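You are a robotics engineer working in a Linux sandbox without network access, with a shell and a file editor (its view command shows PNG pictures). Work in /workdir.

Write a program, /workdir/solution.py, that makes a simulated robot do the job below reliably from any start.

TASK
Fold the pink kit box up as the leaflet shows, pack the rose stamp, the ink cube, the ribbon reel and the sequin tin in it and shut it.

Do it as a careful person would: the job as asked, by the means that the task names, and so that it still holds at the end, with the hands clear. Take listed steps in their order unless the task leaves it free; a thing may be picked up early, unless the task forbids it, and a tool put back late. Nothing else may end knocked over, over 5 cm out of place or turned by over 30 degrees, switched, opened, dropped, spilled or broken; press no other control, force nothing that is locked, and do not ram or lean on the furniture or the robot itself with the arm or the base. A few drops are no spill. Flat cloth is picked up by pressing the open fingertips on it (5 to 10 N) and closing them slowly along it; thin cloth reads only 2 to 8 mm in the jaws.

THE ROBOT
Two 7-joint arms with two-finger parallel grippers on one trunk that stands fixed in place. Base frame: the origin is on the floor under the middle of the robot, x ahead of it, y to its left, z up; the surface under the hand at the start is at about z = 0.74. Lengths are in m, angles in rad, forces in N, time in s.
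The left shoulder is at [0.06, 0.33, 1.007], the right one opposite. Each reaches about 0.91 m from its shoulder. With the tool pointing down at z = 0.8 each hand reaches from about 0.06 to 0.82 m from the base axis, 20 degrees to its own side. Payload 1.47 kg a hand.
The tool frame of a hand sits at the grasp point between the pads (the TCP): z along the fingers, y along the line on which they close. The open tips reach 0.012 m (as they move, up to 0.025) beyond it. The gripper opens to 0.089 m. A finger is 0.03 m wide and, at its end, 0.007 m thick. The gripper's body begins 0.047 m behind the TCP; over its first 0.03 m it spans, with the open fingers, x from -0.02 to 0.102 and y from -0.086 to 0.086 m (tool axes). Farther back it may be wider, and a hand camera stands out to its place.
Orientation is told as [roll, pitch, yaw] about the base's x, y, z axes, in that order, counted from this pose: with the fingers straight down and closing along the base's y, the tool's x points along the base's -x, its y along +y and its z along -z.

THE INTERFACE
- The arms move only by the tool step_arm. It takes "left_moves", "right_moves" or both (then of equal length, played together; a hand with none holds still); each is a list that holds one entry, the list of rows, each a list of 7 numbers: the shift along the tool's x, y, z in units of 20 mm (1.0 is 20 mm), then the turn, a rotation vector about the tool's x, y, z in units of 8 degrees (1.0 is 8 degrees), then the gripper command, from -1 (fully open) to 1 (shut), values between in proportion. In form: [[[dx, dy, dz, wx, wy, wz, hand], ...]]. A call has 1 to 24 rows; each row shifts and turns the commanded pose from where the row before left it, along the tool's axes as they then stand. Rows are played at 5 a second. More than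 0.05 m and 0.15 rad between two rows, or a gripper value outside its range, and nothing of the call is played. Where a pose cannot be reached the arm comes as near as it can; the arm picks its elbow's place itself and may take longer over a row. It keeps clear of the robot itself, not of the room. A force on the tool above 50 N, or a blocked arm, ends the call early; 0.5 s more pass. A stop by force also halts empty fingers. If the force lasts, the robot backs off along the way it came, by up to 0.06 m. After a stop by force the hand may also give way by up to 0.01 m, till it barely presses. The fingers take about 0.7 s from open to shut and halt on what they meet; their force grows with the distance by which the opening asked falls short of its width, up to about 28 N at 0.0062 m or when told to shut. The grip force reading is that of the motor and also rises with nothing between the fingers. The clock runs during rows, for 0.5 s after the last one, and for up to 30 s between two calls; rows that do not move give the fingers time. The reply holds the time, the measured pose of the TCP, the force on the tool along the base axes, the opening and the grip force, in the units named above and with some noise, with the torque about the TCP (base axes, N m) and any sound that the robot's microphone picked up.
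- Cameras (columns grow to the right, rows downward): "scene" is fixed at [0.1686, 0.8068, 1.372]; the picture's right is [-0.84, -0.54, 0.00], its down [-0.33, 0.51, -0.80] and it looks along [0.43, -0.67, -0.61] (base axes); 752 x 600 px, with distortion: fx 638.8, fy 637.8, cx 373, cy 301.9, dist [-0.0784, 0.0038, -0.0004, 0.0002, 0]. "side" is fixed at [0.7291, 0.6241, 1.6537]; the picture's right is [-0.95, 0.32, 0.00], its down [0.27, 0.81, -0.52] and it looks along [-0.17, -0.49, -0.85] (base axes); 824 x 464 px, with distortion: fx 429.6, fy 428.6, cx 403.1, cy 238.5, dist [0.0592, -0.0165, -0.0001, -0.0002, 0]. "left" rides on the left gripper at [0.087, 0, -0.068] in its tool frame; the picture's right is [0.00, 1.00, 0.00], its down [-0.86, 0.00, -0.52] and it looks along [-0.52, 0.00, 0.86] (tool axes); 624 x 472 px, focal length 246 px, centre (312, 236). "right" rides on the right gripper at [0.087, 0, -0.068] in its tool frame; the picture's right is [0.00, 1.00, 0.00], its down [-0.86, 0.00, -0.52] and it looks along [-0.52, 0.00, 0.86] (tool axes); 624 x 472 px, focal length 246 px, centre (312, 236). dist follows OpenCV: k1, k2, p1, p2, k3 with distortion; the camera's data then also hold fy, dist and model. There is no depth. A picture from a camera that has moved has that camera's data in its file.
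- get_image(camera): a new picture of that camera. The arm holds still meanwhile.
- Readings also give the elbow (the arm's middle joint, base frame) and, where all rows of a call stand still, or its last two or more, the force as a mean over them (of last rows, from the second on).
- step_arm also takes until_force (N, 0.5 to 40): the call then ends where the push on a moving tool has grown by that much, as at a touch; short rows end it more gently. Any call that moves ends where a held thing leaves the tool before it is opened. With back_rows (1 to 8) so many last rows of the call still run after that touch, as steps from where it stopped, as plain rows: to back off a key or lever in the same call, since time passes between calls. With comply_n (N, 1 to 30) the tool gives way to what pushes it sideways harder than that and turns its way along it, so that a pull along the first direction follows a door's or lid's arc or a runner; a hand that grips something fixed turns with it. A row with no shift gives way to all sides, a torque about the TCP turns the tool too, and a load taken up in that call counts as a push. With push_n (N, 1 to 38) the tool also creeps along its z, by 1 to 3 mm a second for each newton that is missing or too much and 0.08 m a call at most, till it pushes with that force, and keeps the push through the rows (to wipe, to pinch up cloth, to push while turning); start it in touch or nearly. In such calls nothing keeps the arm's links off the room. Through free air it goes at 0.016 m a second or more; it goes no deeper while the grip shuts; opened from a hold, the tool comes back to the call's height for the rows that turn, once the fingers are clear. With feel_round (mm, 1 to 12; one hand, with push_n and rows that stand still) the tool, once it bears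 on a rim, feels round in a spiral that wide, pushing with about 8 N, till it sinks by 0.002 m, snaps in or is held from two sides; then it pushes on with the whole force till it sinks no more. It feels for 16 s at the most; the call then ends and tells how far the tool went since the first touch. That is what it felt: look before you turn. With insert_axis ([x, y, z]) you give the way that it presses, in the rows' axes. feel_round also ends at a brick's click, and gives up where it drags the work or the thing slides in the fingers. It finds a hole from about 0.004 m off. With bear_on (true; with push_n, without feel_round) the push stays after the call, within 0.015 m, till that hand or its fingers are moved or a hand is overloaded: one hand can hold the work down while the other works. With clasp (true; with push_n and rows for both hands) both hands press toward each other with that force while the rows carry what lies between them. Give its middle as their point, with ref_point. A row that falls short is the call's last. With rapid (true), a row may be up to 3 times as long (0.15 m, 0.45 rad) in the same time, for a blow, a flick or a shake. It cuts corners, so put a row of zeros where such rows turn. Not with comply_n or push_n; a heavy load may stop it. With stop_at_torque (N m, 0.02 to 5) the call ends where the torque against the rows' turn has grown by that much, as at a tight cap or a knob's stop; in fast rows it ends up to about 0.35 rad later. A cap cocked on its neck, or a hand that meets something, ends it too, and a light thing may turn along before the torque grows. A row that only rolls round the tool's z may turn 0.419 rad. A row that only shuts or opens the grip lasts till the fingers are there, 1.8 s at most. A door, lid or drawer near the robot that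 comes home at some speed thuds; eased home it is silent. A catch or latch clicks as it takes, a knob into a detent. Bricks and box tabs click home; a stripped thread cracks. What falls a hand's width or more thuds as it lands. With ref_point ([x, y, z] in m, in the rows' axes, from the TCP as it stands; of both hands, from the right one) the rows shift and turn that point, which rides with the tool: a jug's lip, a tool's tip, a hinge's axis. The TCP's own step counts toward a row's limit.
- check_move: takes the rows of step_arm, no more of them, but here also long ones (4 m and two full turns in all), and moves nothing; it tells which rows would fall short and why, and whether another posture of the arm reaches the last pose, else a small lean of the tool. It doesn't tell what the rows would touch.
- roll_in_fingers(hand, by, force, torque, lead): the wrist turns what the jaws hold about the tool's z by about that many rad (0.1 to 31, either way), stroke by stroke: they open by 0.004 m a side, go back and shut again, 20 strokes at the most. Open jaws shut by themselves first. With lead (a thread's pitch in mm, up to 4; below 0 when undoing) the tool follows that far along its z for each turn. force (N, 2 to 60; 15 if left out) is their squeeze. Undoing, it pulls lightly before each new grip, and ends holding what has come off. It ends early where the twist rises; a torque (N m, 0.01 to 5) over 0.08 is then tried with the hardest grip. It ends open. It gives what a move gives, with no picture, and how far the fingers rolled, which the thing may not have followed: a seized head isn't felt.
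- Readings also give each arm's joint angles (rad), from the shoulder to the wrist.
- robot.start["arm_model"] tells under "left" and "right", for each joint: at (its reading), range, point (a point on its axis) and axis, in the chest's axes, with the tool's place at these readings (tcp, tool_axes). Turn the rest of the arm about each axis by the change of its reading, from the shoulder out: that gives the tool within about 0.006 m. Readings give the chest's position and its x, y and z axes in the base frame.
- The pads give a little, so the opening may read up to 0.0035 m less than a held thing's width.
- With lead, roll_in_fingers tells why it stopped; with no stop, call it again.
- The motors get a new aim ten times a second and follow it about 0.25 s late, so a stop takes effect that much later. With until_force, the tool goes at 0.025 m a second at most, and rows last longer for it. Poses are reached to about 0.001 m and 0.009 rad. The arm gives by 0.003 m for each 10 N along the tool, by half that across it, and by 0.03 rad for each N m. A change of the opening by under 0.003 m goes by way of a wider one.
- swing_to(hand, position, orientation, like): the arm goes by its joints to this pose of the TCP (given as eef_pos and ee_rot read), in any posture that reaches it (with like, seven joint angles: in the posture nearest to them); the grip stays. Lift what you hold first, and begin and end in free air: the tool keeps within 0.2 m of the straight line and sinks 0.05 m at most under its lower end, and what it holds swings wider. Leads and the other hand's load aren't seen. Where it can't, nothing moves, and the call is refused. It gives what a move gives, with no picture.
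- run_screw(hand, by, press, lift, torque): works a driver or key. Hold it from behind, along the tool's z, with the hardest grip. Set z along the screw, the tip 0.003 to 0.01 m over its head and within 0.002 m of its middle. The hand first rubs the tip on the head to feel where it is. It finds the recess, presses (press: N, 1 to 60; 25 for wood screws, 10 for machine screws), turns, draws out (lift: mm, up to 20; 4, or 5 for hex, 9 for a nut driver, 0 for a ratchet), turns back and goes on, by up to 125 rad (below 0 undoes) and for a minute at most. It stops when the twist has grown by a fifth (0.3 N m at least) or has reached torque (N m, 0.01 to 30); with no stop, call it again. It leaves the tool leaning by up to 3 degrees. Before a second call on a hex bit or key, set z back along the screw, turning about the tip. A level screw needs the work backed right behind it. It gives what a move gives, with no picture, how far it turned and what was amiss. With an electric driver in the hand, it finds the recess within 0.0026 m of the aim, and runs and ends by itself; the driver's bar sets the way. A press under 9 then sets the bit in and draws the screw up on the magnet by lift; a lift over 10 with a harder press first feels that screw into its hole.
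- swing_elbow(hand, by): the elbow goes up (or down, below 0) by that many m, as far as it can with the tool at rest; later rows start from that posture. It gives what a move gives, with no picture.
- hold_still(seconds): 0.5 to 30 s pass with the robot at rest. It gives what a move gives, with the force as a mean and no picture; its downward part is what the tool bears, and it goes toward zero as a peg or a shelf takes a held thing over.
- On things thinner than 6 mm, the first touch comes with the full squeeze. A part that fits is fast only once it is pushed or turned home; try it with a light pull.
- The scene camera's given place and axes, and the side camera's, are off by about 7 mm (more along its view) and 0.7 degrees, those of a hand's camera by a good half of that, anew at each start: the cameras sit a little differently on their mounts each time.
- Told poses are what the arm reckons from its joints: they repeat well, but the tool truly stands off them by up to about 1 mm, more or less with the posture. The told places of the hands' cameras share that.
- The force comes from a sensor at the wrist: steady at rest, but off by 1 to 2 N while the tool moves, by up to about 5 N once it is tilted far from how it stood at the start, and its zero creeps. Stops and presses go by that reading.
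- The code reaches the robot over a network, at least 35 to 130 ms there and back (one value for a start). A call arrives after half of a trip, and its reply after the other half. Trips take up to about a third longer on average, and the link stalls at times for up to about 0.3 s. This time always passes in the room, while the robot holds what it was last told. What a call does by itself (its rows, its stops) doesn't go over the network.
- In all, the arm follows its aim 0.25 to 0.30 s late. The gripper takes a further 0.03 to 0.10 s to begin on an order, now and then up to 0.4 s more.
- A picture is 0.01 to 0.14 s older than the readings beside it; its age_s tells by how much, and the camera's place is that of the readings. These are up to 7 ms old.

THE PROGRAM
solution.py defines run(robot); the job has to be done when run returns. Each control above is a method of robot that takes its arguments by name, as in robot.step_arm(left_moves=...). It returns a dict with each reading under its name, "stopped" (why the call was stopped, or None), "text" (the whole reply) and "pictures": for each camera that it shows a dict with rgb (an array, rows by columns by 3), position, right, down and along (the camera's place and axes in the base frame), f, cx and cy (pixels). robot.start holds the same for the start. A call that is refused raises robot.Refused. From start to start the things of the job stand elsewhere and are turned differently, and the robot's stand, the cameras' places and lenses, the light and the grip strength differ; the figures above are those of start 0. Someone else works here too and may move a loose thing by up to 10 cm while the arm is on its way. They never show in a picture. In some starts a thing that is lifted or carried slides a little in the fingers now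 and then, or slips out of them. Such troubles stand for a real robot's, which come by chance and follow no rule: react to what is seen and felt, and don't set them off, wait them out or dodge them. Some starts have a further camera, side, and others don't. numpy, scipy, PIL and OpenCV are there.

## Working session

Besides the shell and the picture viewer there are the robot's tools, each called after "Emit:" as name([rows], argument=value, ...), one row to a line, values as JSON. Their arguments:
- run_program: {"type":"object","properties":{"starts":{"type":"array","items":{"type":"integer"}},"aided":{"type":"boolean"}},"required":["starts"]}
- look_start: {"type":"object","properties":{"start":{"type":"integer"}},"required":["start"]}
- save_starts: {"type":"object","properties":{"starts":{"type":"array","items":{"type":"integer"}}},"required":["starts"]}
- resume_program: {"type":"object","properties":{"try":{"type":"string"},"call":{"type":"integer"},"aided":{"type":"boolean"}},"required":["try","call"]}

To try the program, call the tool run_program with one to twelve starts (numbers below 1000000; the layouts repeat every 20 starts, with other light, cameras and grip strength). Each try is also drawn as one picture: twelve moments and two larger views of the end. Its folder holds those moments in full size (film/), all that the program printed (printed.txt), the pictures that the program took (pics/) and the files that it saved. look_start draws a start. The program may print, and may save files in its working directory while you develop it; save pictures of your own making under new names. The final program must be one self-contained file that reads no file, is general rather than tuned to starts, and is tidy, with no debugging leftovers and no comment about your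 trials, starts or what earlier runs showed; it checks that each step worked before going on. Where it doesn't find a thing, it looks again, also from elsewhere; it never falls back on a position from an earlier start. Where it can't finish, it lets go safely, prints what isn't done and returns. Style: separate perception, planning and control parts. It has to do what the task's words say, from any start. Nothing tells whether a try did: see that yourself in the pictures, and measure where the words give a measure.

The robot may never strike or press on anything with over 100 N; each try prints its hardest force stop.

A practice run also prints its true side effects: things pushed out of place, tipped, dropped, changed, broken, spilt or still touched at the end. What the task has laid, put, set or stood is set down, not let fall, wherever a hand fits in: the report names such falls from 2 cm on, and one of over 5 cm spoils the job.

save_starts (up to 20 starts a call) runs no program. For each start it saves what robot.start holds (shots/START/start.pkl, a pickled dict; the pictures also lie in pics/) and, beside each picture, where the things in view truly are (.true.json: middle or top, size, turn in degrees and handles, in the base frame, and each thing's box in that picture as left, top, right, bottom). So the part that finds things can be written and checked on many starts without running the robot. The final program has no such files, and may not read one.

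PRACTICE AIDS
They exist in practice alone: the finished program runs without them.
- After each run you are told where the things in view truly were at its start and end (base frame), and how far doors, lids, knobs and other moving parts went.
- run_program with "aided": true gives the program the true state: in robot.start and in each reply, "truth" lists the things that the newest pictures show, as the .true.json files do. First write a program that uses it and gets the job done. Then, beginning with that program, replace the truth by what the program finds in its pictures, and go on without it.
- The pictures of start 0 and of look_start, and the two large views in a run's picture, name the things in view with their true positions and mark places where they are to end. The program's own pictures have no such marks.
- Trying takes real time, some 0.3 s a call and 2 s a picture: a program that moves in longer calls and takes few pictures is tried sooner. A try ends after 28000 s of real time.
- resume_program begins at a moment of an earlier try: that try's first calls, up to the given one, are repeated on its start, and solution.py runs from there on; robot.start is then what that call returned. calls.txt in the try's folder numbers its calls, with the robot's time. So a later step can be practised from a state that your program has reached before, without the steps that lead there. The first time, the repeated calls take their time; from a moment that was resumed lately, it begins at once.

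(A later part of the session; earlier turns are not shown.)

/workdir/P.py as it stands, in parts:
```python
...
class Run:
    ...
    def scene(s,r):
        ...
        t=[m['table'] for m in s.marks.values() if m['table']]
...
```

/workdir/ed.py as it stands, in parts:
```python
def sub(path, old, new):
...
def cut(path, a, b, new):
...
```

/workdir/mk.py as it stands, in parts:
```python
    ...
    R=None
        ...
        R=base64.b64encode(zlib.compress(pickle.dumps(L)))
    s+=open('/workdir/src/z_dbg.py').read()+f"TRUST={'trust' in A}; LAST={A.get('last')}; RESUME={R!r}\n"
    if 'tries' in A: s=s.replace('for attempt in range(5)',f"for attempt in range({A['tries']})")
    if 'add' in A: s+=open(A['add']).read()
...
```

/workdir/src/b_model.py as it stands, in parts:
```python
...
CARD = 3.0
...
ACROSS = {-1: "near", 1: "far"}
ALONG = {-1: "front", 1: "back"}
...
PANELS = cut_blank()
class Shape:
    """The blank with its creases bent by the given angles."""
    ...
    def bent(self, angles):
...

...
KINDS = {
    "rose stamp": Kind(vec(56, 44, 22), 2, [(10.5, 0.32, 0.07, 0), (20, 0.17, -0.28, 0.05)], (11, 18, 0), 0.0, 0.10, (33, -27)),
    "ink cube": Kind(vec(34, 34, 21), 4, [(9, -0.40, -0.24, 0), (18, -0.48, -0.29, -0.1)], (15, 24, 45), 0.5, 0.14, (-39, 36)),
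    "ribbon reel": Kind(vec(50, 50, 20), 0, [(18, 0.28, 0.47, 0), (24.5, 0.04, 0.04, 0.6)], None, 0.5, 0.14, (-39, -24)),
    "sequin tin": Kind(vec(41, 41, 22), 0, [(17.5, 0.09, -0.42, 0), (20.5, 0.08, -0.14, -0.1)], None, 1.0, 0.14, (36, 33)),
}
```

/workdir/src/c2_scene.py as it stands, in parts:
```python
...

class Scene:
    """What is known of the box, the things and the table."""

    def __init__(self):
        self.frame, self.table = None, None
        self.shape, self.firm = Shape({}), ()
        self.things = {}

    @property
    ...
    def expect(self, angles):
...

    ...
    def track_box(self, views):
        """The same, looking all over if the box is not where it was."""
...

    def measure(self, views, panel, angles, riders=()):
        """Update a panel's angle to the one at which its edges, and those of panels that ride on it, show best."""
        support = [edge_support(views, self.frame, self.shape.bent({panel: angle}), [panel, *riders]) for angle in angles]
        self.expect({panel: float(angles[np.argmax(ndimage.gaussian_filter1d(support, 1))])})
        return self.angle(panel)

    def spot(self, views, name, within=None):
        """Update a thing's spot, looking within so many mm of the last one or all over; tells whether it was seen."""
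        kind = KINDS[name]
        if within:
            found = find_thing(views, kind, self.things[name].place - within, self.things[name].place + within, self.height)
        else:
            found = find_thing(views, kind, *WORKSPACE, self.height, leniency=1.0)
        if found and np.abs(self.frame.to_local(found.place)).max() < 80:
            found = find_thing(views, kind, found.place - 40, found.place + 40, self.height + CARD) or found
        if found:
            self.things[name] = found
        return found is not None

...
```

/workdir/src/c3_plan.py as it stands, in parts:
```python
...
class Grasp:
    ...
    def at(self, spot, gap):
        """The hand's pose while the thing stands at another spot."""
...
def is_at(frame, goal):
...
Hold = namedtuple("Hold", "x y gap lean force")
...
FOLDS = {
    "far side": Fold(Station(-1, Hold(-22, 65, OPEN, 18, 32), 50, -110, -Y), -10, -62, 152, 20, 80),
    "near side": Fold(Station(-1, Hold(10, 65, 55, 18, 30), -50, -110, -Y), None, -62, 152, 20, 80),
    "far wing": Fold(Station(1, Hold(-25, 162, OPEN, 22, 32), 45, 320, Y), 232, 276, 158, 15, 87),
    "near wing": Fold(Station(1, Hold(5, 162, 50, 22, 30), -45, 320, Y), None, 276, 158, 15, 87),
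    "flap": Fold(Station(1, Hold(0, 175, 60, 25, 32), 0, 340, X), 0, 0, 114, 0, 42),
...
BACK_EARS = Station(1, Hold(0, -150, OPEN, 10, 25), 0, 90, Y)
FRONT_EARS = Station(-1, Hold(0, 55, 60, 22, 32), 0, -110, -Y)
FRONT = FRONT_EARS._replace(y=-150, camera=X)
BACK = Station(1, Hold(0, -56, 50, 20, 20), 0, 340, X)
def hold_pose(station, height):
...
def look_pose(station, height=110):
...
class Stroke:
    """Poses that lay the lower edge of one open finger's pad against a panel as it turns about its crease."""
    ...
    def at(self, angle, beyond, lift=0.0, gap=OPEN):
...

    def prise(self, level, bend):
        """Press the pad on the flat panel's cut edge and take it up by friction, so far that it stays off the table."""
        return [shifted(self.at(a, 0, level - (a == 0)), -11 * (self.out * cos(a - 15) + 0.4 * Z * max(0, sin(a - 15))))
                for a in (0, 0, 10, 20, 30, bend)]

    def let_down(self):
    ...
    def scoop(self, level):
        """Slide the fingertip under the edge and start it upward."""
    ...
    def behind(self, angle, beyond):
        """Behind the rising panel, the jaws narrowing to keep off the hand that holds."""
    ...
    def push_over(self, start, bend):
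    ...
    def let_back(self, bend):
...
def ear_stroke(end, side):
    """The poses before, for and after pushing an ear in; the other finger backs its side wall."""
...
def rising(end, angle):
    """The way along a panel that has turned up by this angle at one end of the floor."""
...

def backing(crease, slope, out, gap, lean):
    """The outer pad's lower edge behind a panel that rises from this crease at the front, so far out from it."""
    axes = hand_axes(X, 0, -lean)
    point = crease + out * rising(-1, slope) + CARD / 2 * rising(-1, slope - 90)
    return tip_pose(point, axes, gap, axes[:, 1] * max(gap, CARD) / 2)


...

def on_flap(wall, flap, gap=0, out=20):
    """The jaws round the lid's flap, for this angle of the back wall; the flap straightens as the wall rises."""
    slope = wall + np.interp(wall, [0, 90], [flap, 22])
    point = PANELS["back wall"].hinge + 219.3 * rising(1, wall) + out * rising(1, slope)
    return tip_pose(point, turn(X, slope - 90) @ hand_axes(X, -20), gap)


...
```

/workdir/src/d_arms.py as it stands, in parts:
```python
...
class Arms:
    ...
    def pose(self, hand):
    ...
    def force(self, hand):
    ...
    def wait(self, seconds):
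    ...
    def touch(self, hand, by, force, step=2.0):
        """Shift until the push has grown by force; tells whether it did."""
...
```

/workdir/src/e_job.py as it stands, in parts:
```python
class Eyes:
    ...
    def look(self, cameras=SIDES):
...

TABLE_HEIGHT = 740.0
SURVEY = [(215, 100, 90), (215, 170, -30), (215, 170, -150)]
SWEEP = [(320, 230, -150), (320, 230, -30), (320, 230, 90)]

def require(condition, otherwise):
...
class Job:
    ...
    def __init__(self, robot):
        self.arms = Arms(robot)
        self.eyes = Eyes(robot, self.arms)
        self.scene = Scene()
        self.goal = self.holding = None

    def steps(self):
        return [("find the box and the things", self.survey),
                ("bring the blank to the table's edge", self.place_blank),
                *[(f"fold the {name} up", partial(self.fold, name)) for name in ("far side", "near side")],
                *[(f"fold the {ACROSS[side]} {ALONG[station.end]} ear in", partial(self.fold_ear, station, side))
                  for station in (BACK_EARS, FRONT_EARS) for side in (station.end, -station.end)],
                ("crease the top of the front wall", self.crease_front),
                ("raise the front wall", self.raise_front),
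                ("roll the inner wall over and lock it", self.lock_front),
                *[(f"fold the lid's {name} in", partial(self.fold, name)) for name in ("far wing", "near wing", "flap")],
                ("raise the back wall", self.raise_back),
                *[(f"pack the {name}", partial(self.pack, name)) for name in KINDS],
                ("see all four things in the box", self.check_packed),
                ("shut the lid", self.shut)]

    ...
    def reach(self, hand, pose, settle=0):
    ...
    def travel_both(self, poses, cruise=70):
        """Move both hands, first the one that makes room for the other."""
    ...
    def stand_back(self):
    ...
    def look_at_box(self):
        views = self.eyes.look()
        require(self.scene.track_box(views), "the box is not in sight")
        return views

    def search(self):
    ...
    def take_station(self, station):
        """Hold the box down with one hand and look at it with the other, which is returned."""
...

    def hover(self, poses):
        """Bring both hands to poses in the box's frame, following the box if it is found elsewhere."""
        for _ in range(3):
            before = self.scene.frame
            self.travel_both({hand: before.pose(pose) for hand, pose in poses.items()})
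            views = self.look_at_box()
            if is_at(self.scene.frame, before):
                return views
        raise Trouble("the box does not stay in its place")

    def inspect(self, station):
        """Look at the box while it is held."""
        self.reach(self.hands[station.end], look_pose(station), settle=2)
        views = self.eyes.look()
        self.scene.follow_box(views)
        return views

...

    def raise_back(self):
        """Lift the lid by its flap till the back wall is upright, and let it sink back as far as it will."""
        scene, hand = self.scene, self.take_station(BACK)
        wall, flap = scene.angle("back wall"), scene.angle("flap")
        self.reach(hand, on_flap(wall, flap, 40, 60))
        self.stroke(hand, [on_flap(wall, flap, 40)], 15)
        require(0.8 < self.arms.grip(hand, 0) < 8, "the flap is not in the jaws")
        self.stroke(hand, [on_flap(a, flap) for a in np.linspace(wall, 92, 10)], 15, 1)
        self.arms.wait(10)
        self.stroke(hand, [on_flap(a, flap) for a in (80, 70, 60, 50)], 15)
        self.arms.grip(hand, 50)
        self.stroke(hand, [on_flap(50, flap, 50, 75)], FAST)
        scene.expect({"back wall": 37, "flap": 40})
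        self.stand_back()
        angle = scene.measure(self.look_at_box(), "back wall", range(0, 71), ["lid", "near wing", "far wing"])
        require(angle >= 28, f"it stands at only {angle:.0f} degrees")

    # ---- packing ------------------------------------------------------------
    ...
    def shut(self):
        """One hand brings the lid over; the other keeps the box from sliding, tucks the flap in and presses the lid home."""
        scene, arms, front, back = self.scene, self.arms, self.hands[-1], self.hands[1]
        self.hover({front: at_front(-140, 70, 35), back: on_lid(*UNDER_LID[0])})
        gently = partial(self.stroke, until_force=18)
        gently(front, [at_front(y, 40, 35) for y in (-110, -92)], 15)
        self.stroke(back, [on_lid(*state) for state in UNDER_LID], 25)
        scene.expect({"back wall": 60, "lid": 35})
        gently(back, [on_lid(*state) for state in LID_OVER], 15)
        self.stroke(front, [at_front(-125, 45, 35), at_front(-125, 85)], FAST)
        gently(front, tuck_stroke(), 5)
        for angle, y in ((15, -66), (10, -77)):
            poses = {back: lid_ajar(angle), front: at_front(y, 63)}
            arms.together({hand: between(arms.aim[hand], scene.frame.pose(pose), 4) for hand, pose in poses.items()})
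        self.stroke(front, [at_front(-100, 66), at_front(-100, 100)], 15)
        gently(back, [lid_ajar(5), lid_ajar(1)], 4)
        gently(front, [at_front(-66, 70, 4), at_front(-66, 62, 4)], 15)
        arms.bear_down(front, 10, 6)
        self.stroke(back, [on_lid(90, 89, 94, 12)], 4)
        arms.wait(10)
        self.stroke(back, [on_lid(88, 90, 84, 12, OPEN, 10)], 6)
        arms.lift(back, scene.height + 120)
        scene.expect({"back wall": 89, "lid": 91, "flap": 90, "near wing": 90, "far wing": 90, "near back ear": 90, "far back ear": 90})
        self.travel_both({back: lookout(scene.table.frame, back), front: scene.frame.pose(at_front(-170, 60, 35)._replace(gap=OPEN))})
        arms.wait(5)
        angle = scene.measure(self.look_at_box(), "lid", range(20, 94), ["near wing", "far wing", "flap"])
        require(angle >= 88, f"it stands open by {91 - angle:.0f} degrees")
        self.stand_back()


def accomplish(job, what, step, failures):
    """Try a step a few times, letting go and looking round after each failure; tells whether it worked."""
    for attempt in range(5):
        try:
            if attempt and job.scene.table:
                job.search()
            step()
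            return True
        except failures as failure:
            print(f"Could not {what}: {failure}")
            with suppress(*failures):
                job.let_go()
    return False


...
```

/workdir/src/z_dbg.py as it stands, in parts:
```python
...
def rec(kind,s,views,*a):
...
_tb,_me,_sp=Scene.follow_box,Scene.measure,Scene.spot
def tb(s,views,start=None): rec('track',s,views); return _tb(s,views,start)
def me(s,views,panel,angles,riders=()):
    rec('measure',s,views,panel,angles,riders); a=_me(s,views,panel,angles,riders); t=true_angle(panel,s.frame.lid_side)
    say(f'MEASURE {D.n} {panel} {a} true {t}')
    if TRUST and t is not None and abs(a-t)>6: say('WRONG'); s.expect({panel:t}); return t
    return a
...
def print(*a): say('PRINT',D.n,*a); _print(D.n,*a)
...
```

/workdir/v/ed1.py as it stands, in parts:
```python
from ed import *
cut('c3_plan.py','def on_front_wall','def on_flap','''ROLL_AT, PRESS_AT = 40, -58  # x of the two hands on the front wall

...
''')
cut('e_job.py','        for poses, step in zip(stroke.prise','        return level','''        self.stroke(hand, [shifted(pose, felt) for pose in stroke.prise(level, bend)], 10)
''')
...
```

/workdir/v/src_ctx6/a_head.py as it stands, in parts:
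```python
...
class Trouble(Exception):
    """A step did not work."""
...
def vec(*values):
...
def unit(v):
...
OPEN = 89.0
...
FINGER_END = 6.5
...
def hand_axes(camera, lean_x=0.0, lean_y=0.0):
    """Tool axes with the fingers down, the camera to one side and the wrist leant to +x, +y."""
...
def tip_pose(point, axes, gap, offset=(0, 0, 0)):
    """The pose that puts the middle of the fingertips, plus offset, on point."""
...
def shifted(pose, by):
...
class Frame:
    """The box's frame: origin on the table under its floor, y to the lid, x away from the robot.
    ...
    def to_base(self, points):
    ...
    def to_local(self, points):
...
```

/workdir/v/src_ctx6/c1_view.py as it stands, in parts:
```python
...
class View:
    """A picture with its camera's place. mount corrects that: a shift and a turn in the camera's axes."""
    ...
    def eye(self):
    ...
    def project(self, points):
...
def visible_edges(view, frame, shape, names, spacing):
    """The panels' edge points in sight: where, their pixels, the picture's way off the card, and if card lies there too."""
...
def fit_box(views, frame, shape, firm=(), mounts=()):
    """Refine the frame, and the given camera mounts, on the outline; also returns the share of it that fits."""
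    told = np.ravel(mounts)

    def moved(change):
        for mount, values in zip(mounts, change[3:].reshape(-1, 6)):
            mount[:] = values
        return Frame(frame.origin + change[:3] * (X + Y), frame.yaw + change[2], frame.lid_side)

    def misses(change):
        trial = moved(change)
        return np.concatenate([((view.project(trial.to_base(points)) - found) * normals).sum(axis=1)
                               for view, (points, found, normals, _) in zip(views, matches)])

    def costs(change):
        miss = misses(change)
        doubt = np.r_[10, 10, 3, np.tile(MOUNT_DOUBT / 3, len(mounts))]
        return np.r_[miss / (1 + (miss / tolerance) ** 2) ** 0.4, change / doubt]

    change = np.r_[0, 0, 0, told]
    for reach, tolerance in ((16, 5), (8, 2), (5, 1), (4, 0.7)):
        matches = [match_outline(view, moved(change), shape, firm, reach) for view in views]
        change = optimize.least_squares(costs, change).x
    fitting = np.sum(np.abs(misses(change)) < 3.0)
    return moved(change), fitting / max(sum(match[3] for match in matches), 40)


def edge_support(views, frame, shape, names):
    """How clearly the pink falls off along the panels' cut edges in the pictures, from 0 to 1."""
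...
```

View /workdir/v/a.png

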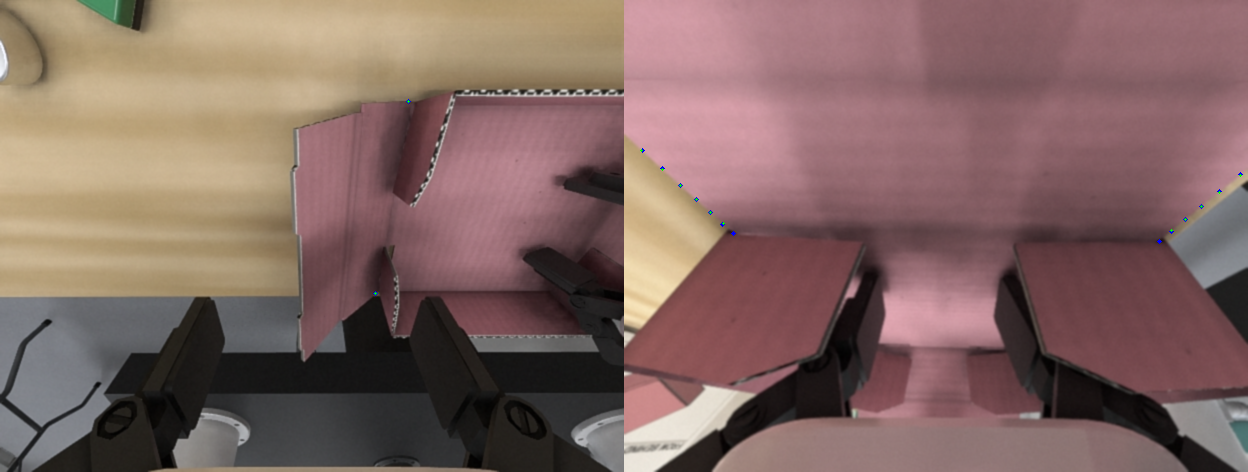

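```bash
cd /workdir && cat ed.py && cp -r src v/src_ctx7 && ./py - <<'EOF'
from ed import *
cut('c3_plan.py','def backing(','def on_flap(','''def behind_front(wall, slope, out=26, gap=45):
    """The outer pad's lower edge behind the inner wall, which stands at this slope on the front wall at its angle."""
    axes = hand_axes(X, 0, -np.clip(90 - slope, 0, 30))
    point = PANELS["front wall"].hinge + 58 * rising(-1, wall) + out * rising(-1, slope) + CARD / 2 * rising(-1, slope - 90)
    return tip_pose(point, axes, gap, axes[:, 1] * gap / 2)


FRONT_UP = [(0, 45, 38, 60), (15, 50, 30), (40, 68), (65, 88), (92, 112)]
FRONT_BACK = [(65, 80), (42, 58), (42, 58, 75)]


def rolling(wall, top, inner, lean, lag, out, off=3.5):
    """One finger behind the front wall and the other's tip on the inner wall, for these three crease angles."""
    axes, slope = hand_axes(X, 0, -lean), wall + top + inner
    point = 51 * rising(-1, wall) + 7 * rising(-1, wall + top) + out * rising(-1, slope) + off * rising(-1, slope - 90)
    closing, normal = -axes[:, 1], rising(-1, wall - lag + 90)
    gap = np.clip((point @ normal + 2.5) / (closing @ normal) - FINGER_END / 2, 0, OPEN)
    return tip_pose(PANELS["front wall"].hinge + point, axes, gap, closing * (gap + FINGER_END) / 2)


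# While the wall presses the ears down, the fingertip slides toward the crease: pushed inward, the wall would clamp the sides.
ROLL_FROM = [(38, 0, 7, 45, 0, 70, 30), (38, 0, 7, 45, 0, 28, 14)]
ROLL = [(70, 6, 14, 45, 3, 28), (92, 14, 16, 45, 5, 30), (90, 40, 18, 45, 5, 32), (88, 62, 18, 45, 4, 30), (86, 82, 18, 45, 2, 26),
        (86, 98, 20, 40, 0, 22), (90, 100, 30, 30, -2, 24), (90, 97, 45, 15, -3, 30), (90, 97, 52, 0, -3, 36)]


def sweeping(slant, out):
    """The outer pad on the wall's top edge and the inner fingertip low on the inner wall, which hangs at this slant."""
    axes = hand_axes(X, 0, 12)
    closing, point = -axes[:, 1], 10 * Y + out * rising(1, slant - 90)
    gap = point @ closing
    return tip_pose(vec(0, -90.5, 52.5) + point, axes, gap, closing * gap / 2)


ASTRIDE_FRONT = sweeping(16, 38)._replace(gap=48)
OVER_FRONT = tip_pose([0, -84, 64], hand_axes(X), 0)


''')
sub('c3_plan.py','def prise(self, level, bend):','def prise(self, level):')
sub('c3_plan.py','(0, 0, 10, 20, 30, bend)','(0, 0, 10, 20, 30, 38)')
sub('c3_plan.py','Hold(-22, 65, OPEN, 18, 32), 50, -110, -Y), -10, -62, 152','Hold(-25, 65, OPEN, 18, 32), 50, -110, -Y), -10, -62, 158')
sub('c3_plan.py','None, -62, 152, 20, 80','None, -62, 154, 20, 80')
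cut('e_job.py','    def prise(self','    def raise_back(','''    def get_under(self, hand, catch, stroke):
        """Prise up the edge of a panel that lies flat on the table, let it down, and scoop it up from beneath."""
        def offset():
            return self.scene.frame.to_local(self.arms.pose(hand).tcp) - catch.at(0, 0).tcp

        self.reach(hand, catch.at(0, 8, 6))
        require(self.arms.touch(hand, -12 * Z, 3, 1.0) and abs(level := offset()[2]) < 2.4, "the table is not felt beside the card")
        self.stroke(hand, [catch.at(0, beyond, level - 1) for beyond in (5, -5)], 5)
        felt = (offset() @ catch.out) * catch.out
        self.stroke(hand, [shifted(pose, felt) for pose in catch.prise(level)], 10)
        self.stroke(hand, catch.let_down() + [stroke.at(0, 10, 4), stroke.at(0, 7, level + 0.5)], 15)
        self.stroke(hand, stroke.scoop(level + 0.5), 5)

    def check_angle(self, views, least):
        angle = self.scene.measure(views, self.bending)
        require(angle >= least, f"the {self.bending} is bent by only {angle:.0f} degrees")
        self.bending = None

    def fold(self, name):
        fold, angle = FOLDS[name], self.scene.angle(name)
        hand, self.bending = self.take_station(fold.station), name
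        stroke = Stroke(name, fold.push_at, fold.station.camera)
        if angle > 30:
            self.reach(hand, stroke.behind(angle - 20, 12))
        elif fold.catch_at is None:
            self.reach(hand, stroke.at(0, 10, 4), settle=2)
            self.stroke(hand, stroke.scoop(-6), 5)
        else:
            self.get_under(hand, Stroke(name, fold.catch_at, fold.station.camera), stroke)
        self.stroke(hand, stroke.push_over(angle - 15 if angle > 30 else 40, fold.bend), 10, 1)
        self.arms.wait(fold.seconds)
        self.stroke(hand, stroke.let_back(fold.bend), 12)
        self.scene.expect({name: fold.enough + 6})
        self.check_angle(self.inspect(fold.station), fold.enough)

    def fold_ear(self, station, side):
        hand, self.bending = self.take_station(station), f"{ACROSS[side]} {ALONG[station.end]} ear"
        start, push, back = ear_stroke(station.end, side)
        self.reach(hand, start)
        self.stroke(hand, push, 14, 4)
        self.stroke(hand, back, 25)
        self.scene.expect({self.bending: 85})
        self.check_angle(self.inspect(station), 72)

    def raise_front(self):
        """Push the front wall upright by its far end; it sinks back halfway."""
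        hand, self.bending = self.take_station(FRONT), "front wall"
        if self.scene.angle("front wall") < 30:
            stroke = Stroke("inner wall", 0, X)
            self.get_under(hand, stroke, stroke)
            self.stroke(hand, [behind_front(*state) for state in FRONT_UP], 5, 1, until_force=25)
            self.stroke(hand, [behind_front(*state) for state in FRONT_BACK], 12)
            self.scene.expect({"front wall": 43, "wall top": 2, "inner wall": 8})
        self.check_angle(self.inspect(FRONT), 30)

    def lock_front(self):
        """Roll the inner wall over the ears, sweep its tabs along the floor to their slots, and press them in till they click."""
        arms, hand = self.arms, self.take_station(FRONT)
        if not arms.clicks:
            self.reach(hand, rolling(*ROLL_FROM[0]))
            self.stroke(hand, [rolling(*ROLL_FROM[1])], 20)
            for state in ROLL:
                self.stroke(hand, [rolling(*state)], 7)
                require(arms.force(hand)[2] < 28, "the inner wall jams on the ears")
            self.scene.expect({"front wall": 90, "wall top": 90, "inner wall": 90})
        for slant in (-6, -8, -10, -14):
            if not arms.clicks:
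                self.stroke(hand, [ASTRIDE_FRONT], 8)
                self.stroke(hand, [sweeping(20, 41), sweeping(0, 37), sweeping(slant, 36)], 1.5, 3)
                self.stroke(hand, [ASTRIDE_FRONT], 2, 2)
                self.stroke(hand, [shifted(ASTRIDE_FRONT, 55 * Z), OVER_FRONT], 15, 2)
                arms.touch(hand, -28 * Z, 25, 1.5)
                self.stroke(hand, [OVER_FRONT, shifted(ASTRIDE_FRONT, 55 * Z)], 8, 2)
        require(arms.clicks, "the tabs did not click")
        self.scene.firm = ("near side", "far side", "front wall", "wall top")
        self.scene.expect({name: 89 for name in ("near side", "far side", "near front ear", "far front ear")})

''')
sub('e_job.py','''                ("crease the top of the front wall", self.crease_front),
''','')
sub('e_job.py','self.goal = self.holding = None','self.goal = self.holding = self.bending = None')
sub('e_job.py','''        scene, hand = self.scene, self.take_station(BACK)
''','''        scene, hand, self.bending = self.scene, self.take_station(BACK), "back wall"
''')
sub('e_job.py','''        angle = scene.measure(self.look_at_box(), "back wall", range(0, 71), ["lid", "near wing", "far wing"])
        require(angle >= 28, f"it stands at only {angle:.0f} degrees")
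''','''        self.check_angle(self.look_at_box(), 28)
''')
sub('e_job.py','''        angle = scene.measure(self.look_at_box(), "lid", range(20, 94), ["near wing", "far wing", "flap"])
        require(angle >= 88, f"it stands open by {91 - angle:.0f} degrees")
''','''        self.check_angle(self.look_at_box(), 88)
''')
sub('e_job.py','''        gently = partial(self.stroke, until_force=18)
''','''        gently, self.bending = partial(self.stroke, until_force=18), "lid"
''')
sub('e_job.py','''        self.scene.track_box(views)
        for name in KINDS:
            if not''','''        if self.scene.track_box(views) and self.bending:
            self.scene.measure(views, self.bending)
        for name in KINDS:
            if not''')
sub('e_job.py','for attempt in range(5)','for attempt in range(TRIES)')
sub('e_job.py','TABLE_HEIGHT = 740.0\n','TABLE_HEIGHT = 740.0\nTRIES = 8\n')
cut('c2_scene.py','    def measure(self','    def spot(','''    def measure(self, views, panel):
        """Update a panel's angle to the one at which its edges, and those of panels that ride on it, show best."""
        angles, riders = GAUGES.get(panel, (range(-16, 121, 2), []))
        support = [edge_support(views, self.frame, self.shape.bent({panel: angle}), [panel, *riders]) for angle in angles]
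        self.expect({panel: float(angles[np.argmax(ndimage.gaussian_filter1d(support, 1))])})
        return self.angle(panel)

''')
sub('c2_scene.py','class Scene:','''GAUGES = {"front wall": (range(0, 71, 2), ["inner wall"]),
          "back wall": (range(0, 71), ["lid", "near wing", "far wing"]),
          "lid": (range(20, 94), ["near wing", "far wing", "flap"])}


class Scene:''')
sub('z_dbg.py','''def me(s,views,panel,angles,riders=()):
    rec('measure',s,views,panel,angles,riders); a=_me(s,views,panel,angles,riders)''','''def me(s,views,panel):
    rec('measure',s,views,panel); a=_me(s,views,panel)''')
sub('c1_view.py','''        change = optimize.least_squares(costs, change).x
    fitting = np.sum(np.abs(misses(change)) < 3.0)
    return moved(change), fitting / max(sum(match[3] for match in matches), 40)
''','''        change = optimize.least_squares(costs, change).x
    miss = misses(change)
    ways = unit(np.transpose([misses(change + step) - miss for step in np.eye(len(change))[:2]]) + 1e-9)[np.abs(miss) < 3.0]
    fixed_both_ways = np.linalg.eigvalsh(ways.T @ ways)[0] > 3
    return moved(change), fixed_both_ways * len(ways) / max(sum(match[3] for match in matches), 40)
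''')
s=open('mk.py').read().replace("""s.replace('for attempt in range(5)',f"for attempt in range({A['tries']})")""","""s.replace('TRIES = 8',f"TRIES = {A['tries']}")""")
open('mk.py','w').write(s)
EOF
cat > v/vis.py <<'EOF'
from P import *
def fake(hand,poses,frame):
    hands={h:frame.pose(p) for h,p in poses.items()}; p=hands[hand]
    pic=dict(position=(p.tcp+p.axes@vec(87,0,-68))/1000,right=p.axes@vec(0,1,0),down=p.axes@unit(vec(-.856,0,-.517)),along=p.axes@unit(vec(-.517,0,.856)),f=246,cx=312,cy=236,rgb=np.zeros((472,624,3)))
    return View(hand,pic,np.ones(3),np.zeros(6),hands)
def count(poses,shape,firm=()):
    fr=Frame([450,-50,740],0,1); W=[]; ns=[]
    for h in poses:
        v=fake(h,poses,fr); n=0
        for names,highest in (([n for n in PANELS if n not in firm],2*CARD),(["floor",*firm],np.inf)):
            p,px,nr,oc=visible_edges(v,fr,shape,names,6); k=~oc&(p[:,2]<highest); p,px,nr=p[k],px[k],nr[k]; n+=len(p)
            W.append(unit(np.transpose([((v.project(fr.to_base(p+d))-px)*nr).sum(1) for d in (X,Y)])+1e-9))
        ns.append(n)
    W=np.vstack(W); return ns,np.linalg.eigvalsh(W.T@W).round()
if __name__=='__main__':
    A={}; H={-1:'right',1:'left'}
    def st(name,s,firm=()):
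        print(name,*[count({H[s.end]:look_pose(s),H[-s.end]:hold_pose(s,z)},Shape(A),firm) for z in (130,75,3)])
    for n in ('far side','near side'): st(n,FOLDS[n].station); A[n]=86; st(n+' up',FOLDS[n].station)
    for s,e in ((BACK_EARS,'back'),(FRONT_EARS,'front')): st(e,s); A.update({f'near {e} ear':85,f'far {e} ear':85}); st(e+' in',s)
    A['front wall']=43; st('FW43',FRONT); A.update({'front wall':90,'wall top':90,'inner wall':90}); st('rolled',FRONT); firm=("near side", "far side", "front wall", "wall top")
    for n in ('far wing','near wing','flap'): st(n,FOLDS[n].station,firm); A[n]=90 if n!='flap' else 55; st(n+' up',FOLDS[n].station,firm)
    st('BW',BACK,firm); A['back wall']=37; st('BW37',BACK,firm)
EOF
./py v/vis.py
```

```text
def sub(path, old, new):
    path='/workdir/src/'+path; s=open(path).read(); assert s.count(old)==1,(path,old[:60],s.count(old)); open(path,'w').write(s.replace(old,new))
def cut(path, a, b, new):
    "replace from the start of a up to (not including) b"
    path='/workdir/src/'+path; s=open(path).read(); assert s.count(a)==1,(path,a,s.count(a)); i=s.index(a); j=s.index(b,i+1) if b else len(s); open(path,'w').write(s[:i]+new+s[j:])
far side ([135, 189], array([ 98., 226.])) ([135, 163], array([100., 198.])) ([135, 42], array([ 49., 128.]))
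far side up ([80, 125], array([ 85., 120.])) ([80, 119], array([ 90., 109.])) ([80, 35], array([39., 76.]))
near side ([102, 108], array([ 75., 135.])) ([102, 100], array([ 77., 125.])) ([102, 39], array([ 40., 101.]))
near side up ([46, 45], array([28., 63.])) ([46, 38], array([22., 62.])) ([46, 27], array([30., 43.]))
back ([34, 101], array([55., 80.])) ([34, 48], array([40., 42.])) ([34, 46], array([40., 40.]))
back in ([48, 101], array([55., 94.])) ([48, 48], array([40., 56.])) ([48, 46], array([40., 54.]))
front ([44, 55], array([35., 64.])) ([44, 47], array([30., 61.])) ([44, 12], array([28., 28.]))
front in ([62, 52], array([50., 64.])) ([62, 30], array([44., 48.])) ([62, 12], array([28., 46.]))
FW43 ([3, 12], array([ 1., 14.])) ([2, 14], array([ 1., 15.])) ([2, 12], array([ 1., 13.]))
rolled ([31, 12], array([14., 29.])) ([30, 14], array([15., 29.])) ([30, 12], array([13., 29.]))
far wing ([99, 121], array([ 87., 133.])) ([99, 107], array([ 79., 127.])) ([99, 39], array([61., 77.]))
far wing up ([66, 90], array([68., 88.])) ([66, 82], array([64., 84.])) ([66, 25], array([39., 52.]))
near wing ([82, 93], array([ 72., 103.])) ([82, 62], array([60., 84.])) ([82, 32], array([51., 63.]))
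near wing up ([49, 63], array([52., 60.])) ([49, 34], array([40., 43.])) ([49, 19], array([28., 40.]))
flap ([55, 55], array([53., 57.])) ([54, 39], array([43., 50.])) ([42, 29], array([25., 46.]))
flap up ([21, 22], array([ 9., 34.])) ([20, 18], array([ 6., 32.])) ([8, 10], array([ 5., 13.]))
BW ([21, 95], array([43., 73.])) ([21, 82], array([44., 59.])) ([21, 38], array([21., 38.]))
BW37 ([0, 94], array([38., 56.])) ([0, 80], array([38., 42.])) ([0, 38], array([ 4., 34.]))
```

```bash
cd /workdir && ./py - <<'EOF'
from ed import *
cut('e_job.py','    def hover(self','    def inspect(','''    def hover(self, poses):
        """Bring both hands to poses in the box's frame, following the box if it is found elsewhere."""
        for _ in range(3):
            before = self.scene.frame
            aims = {hand: before.pose(pose) for hand, pose in poses.items()}
            self.travel_both(aims)
            if not self.scene.track_box(self.eyes.look()):
                self.stand_back()
                self.look_at_box()
                self.travel_both(aims)
            if is_at(self.scene.frame, before):
                return
        raise Trouble("the box does not stay in its place")

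''')
EOF
./py mk.py trust tries=3
```

```text
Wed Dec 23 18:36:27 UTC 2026
1688 lines
```

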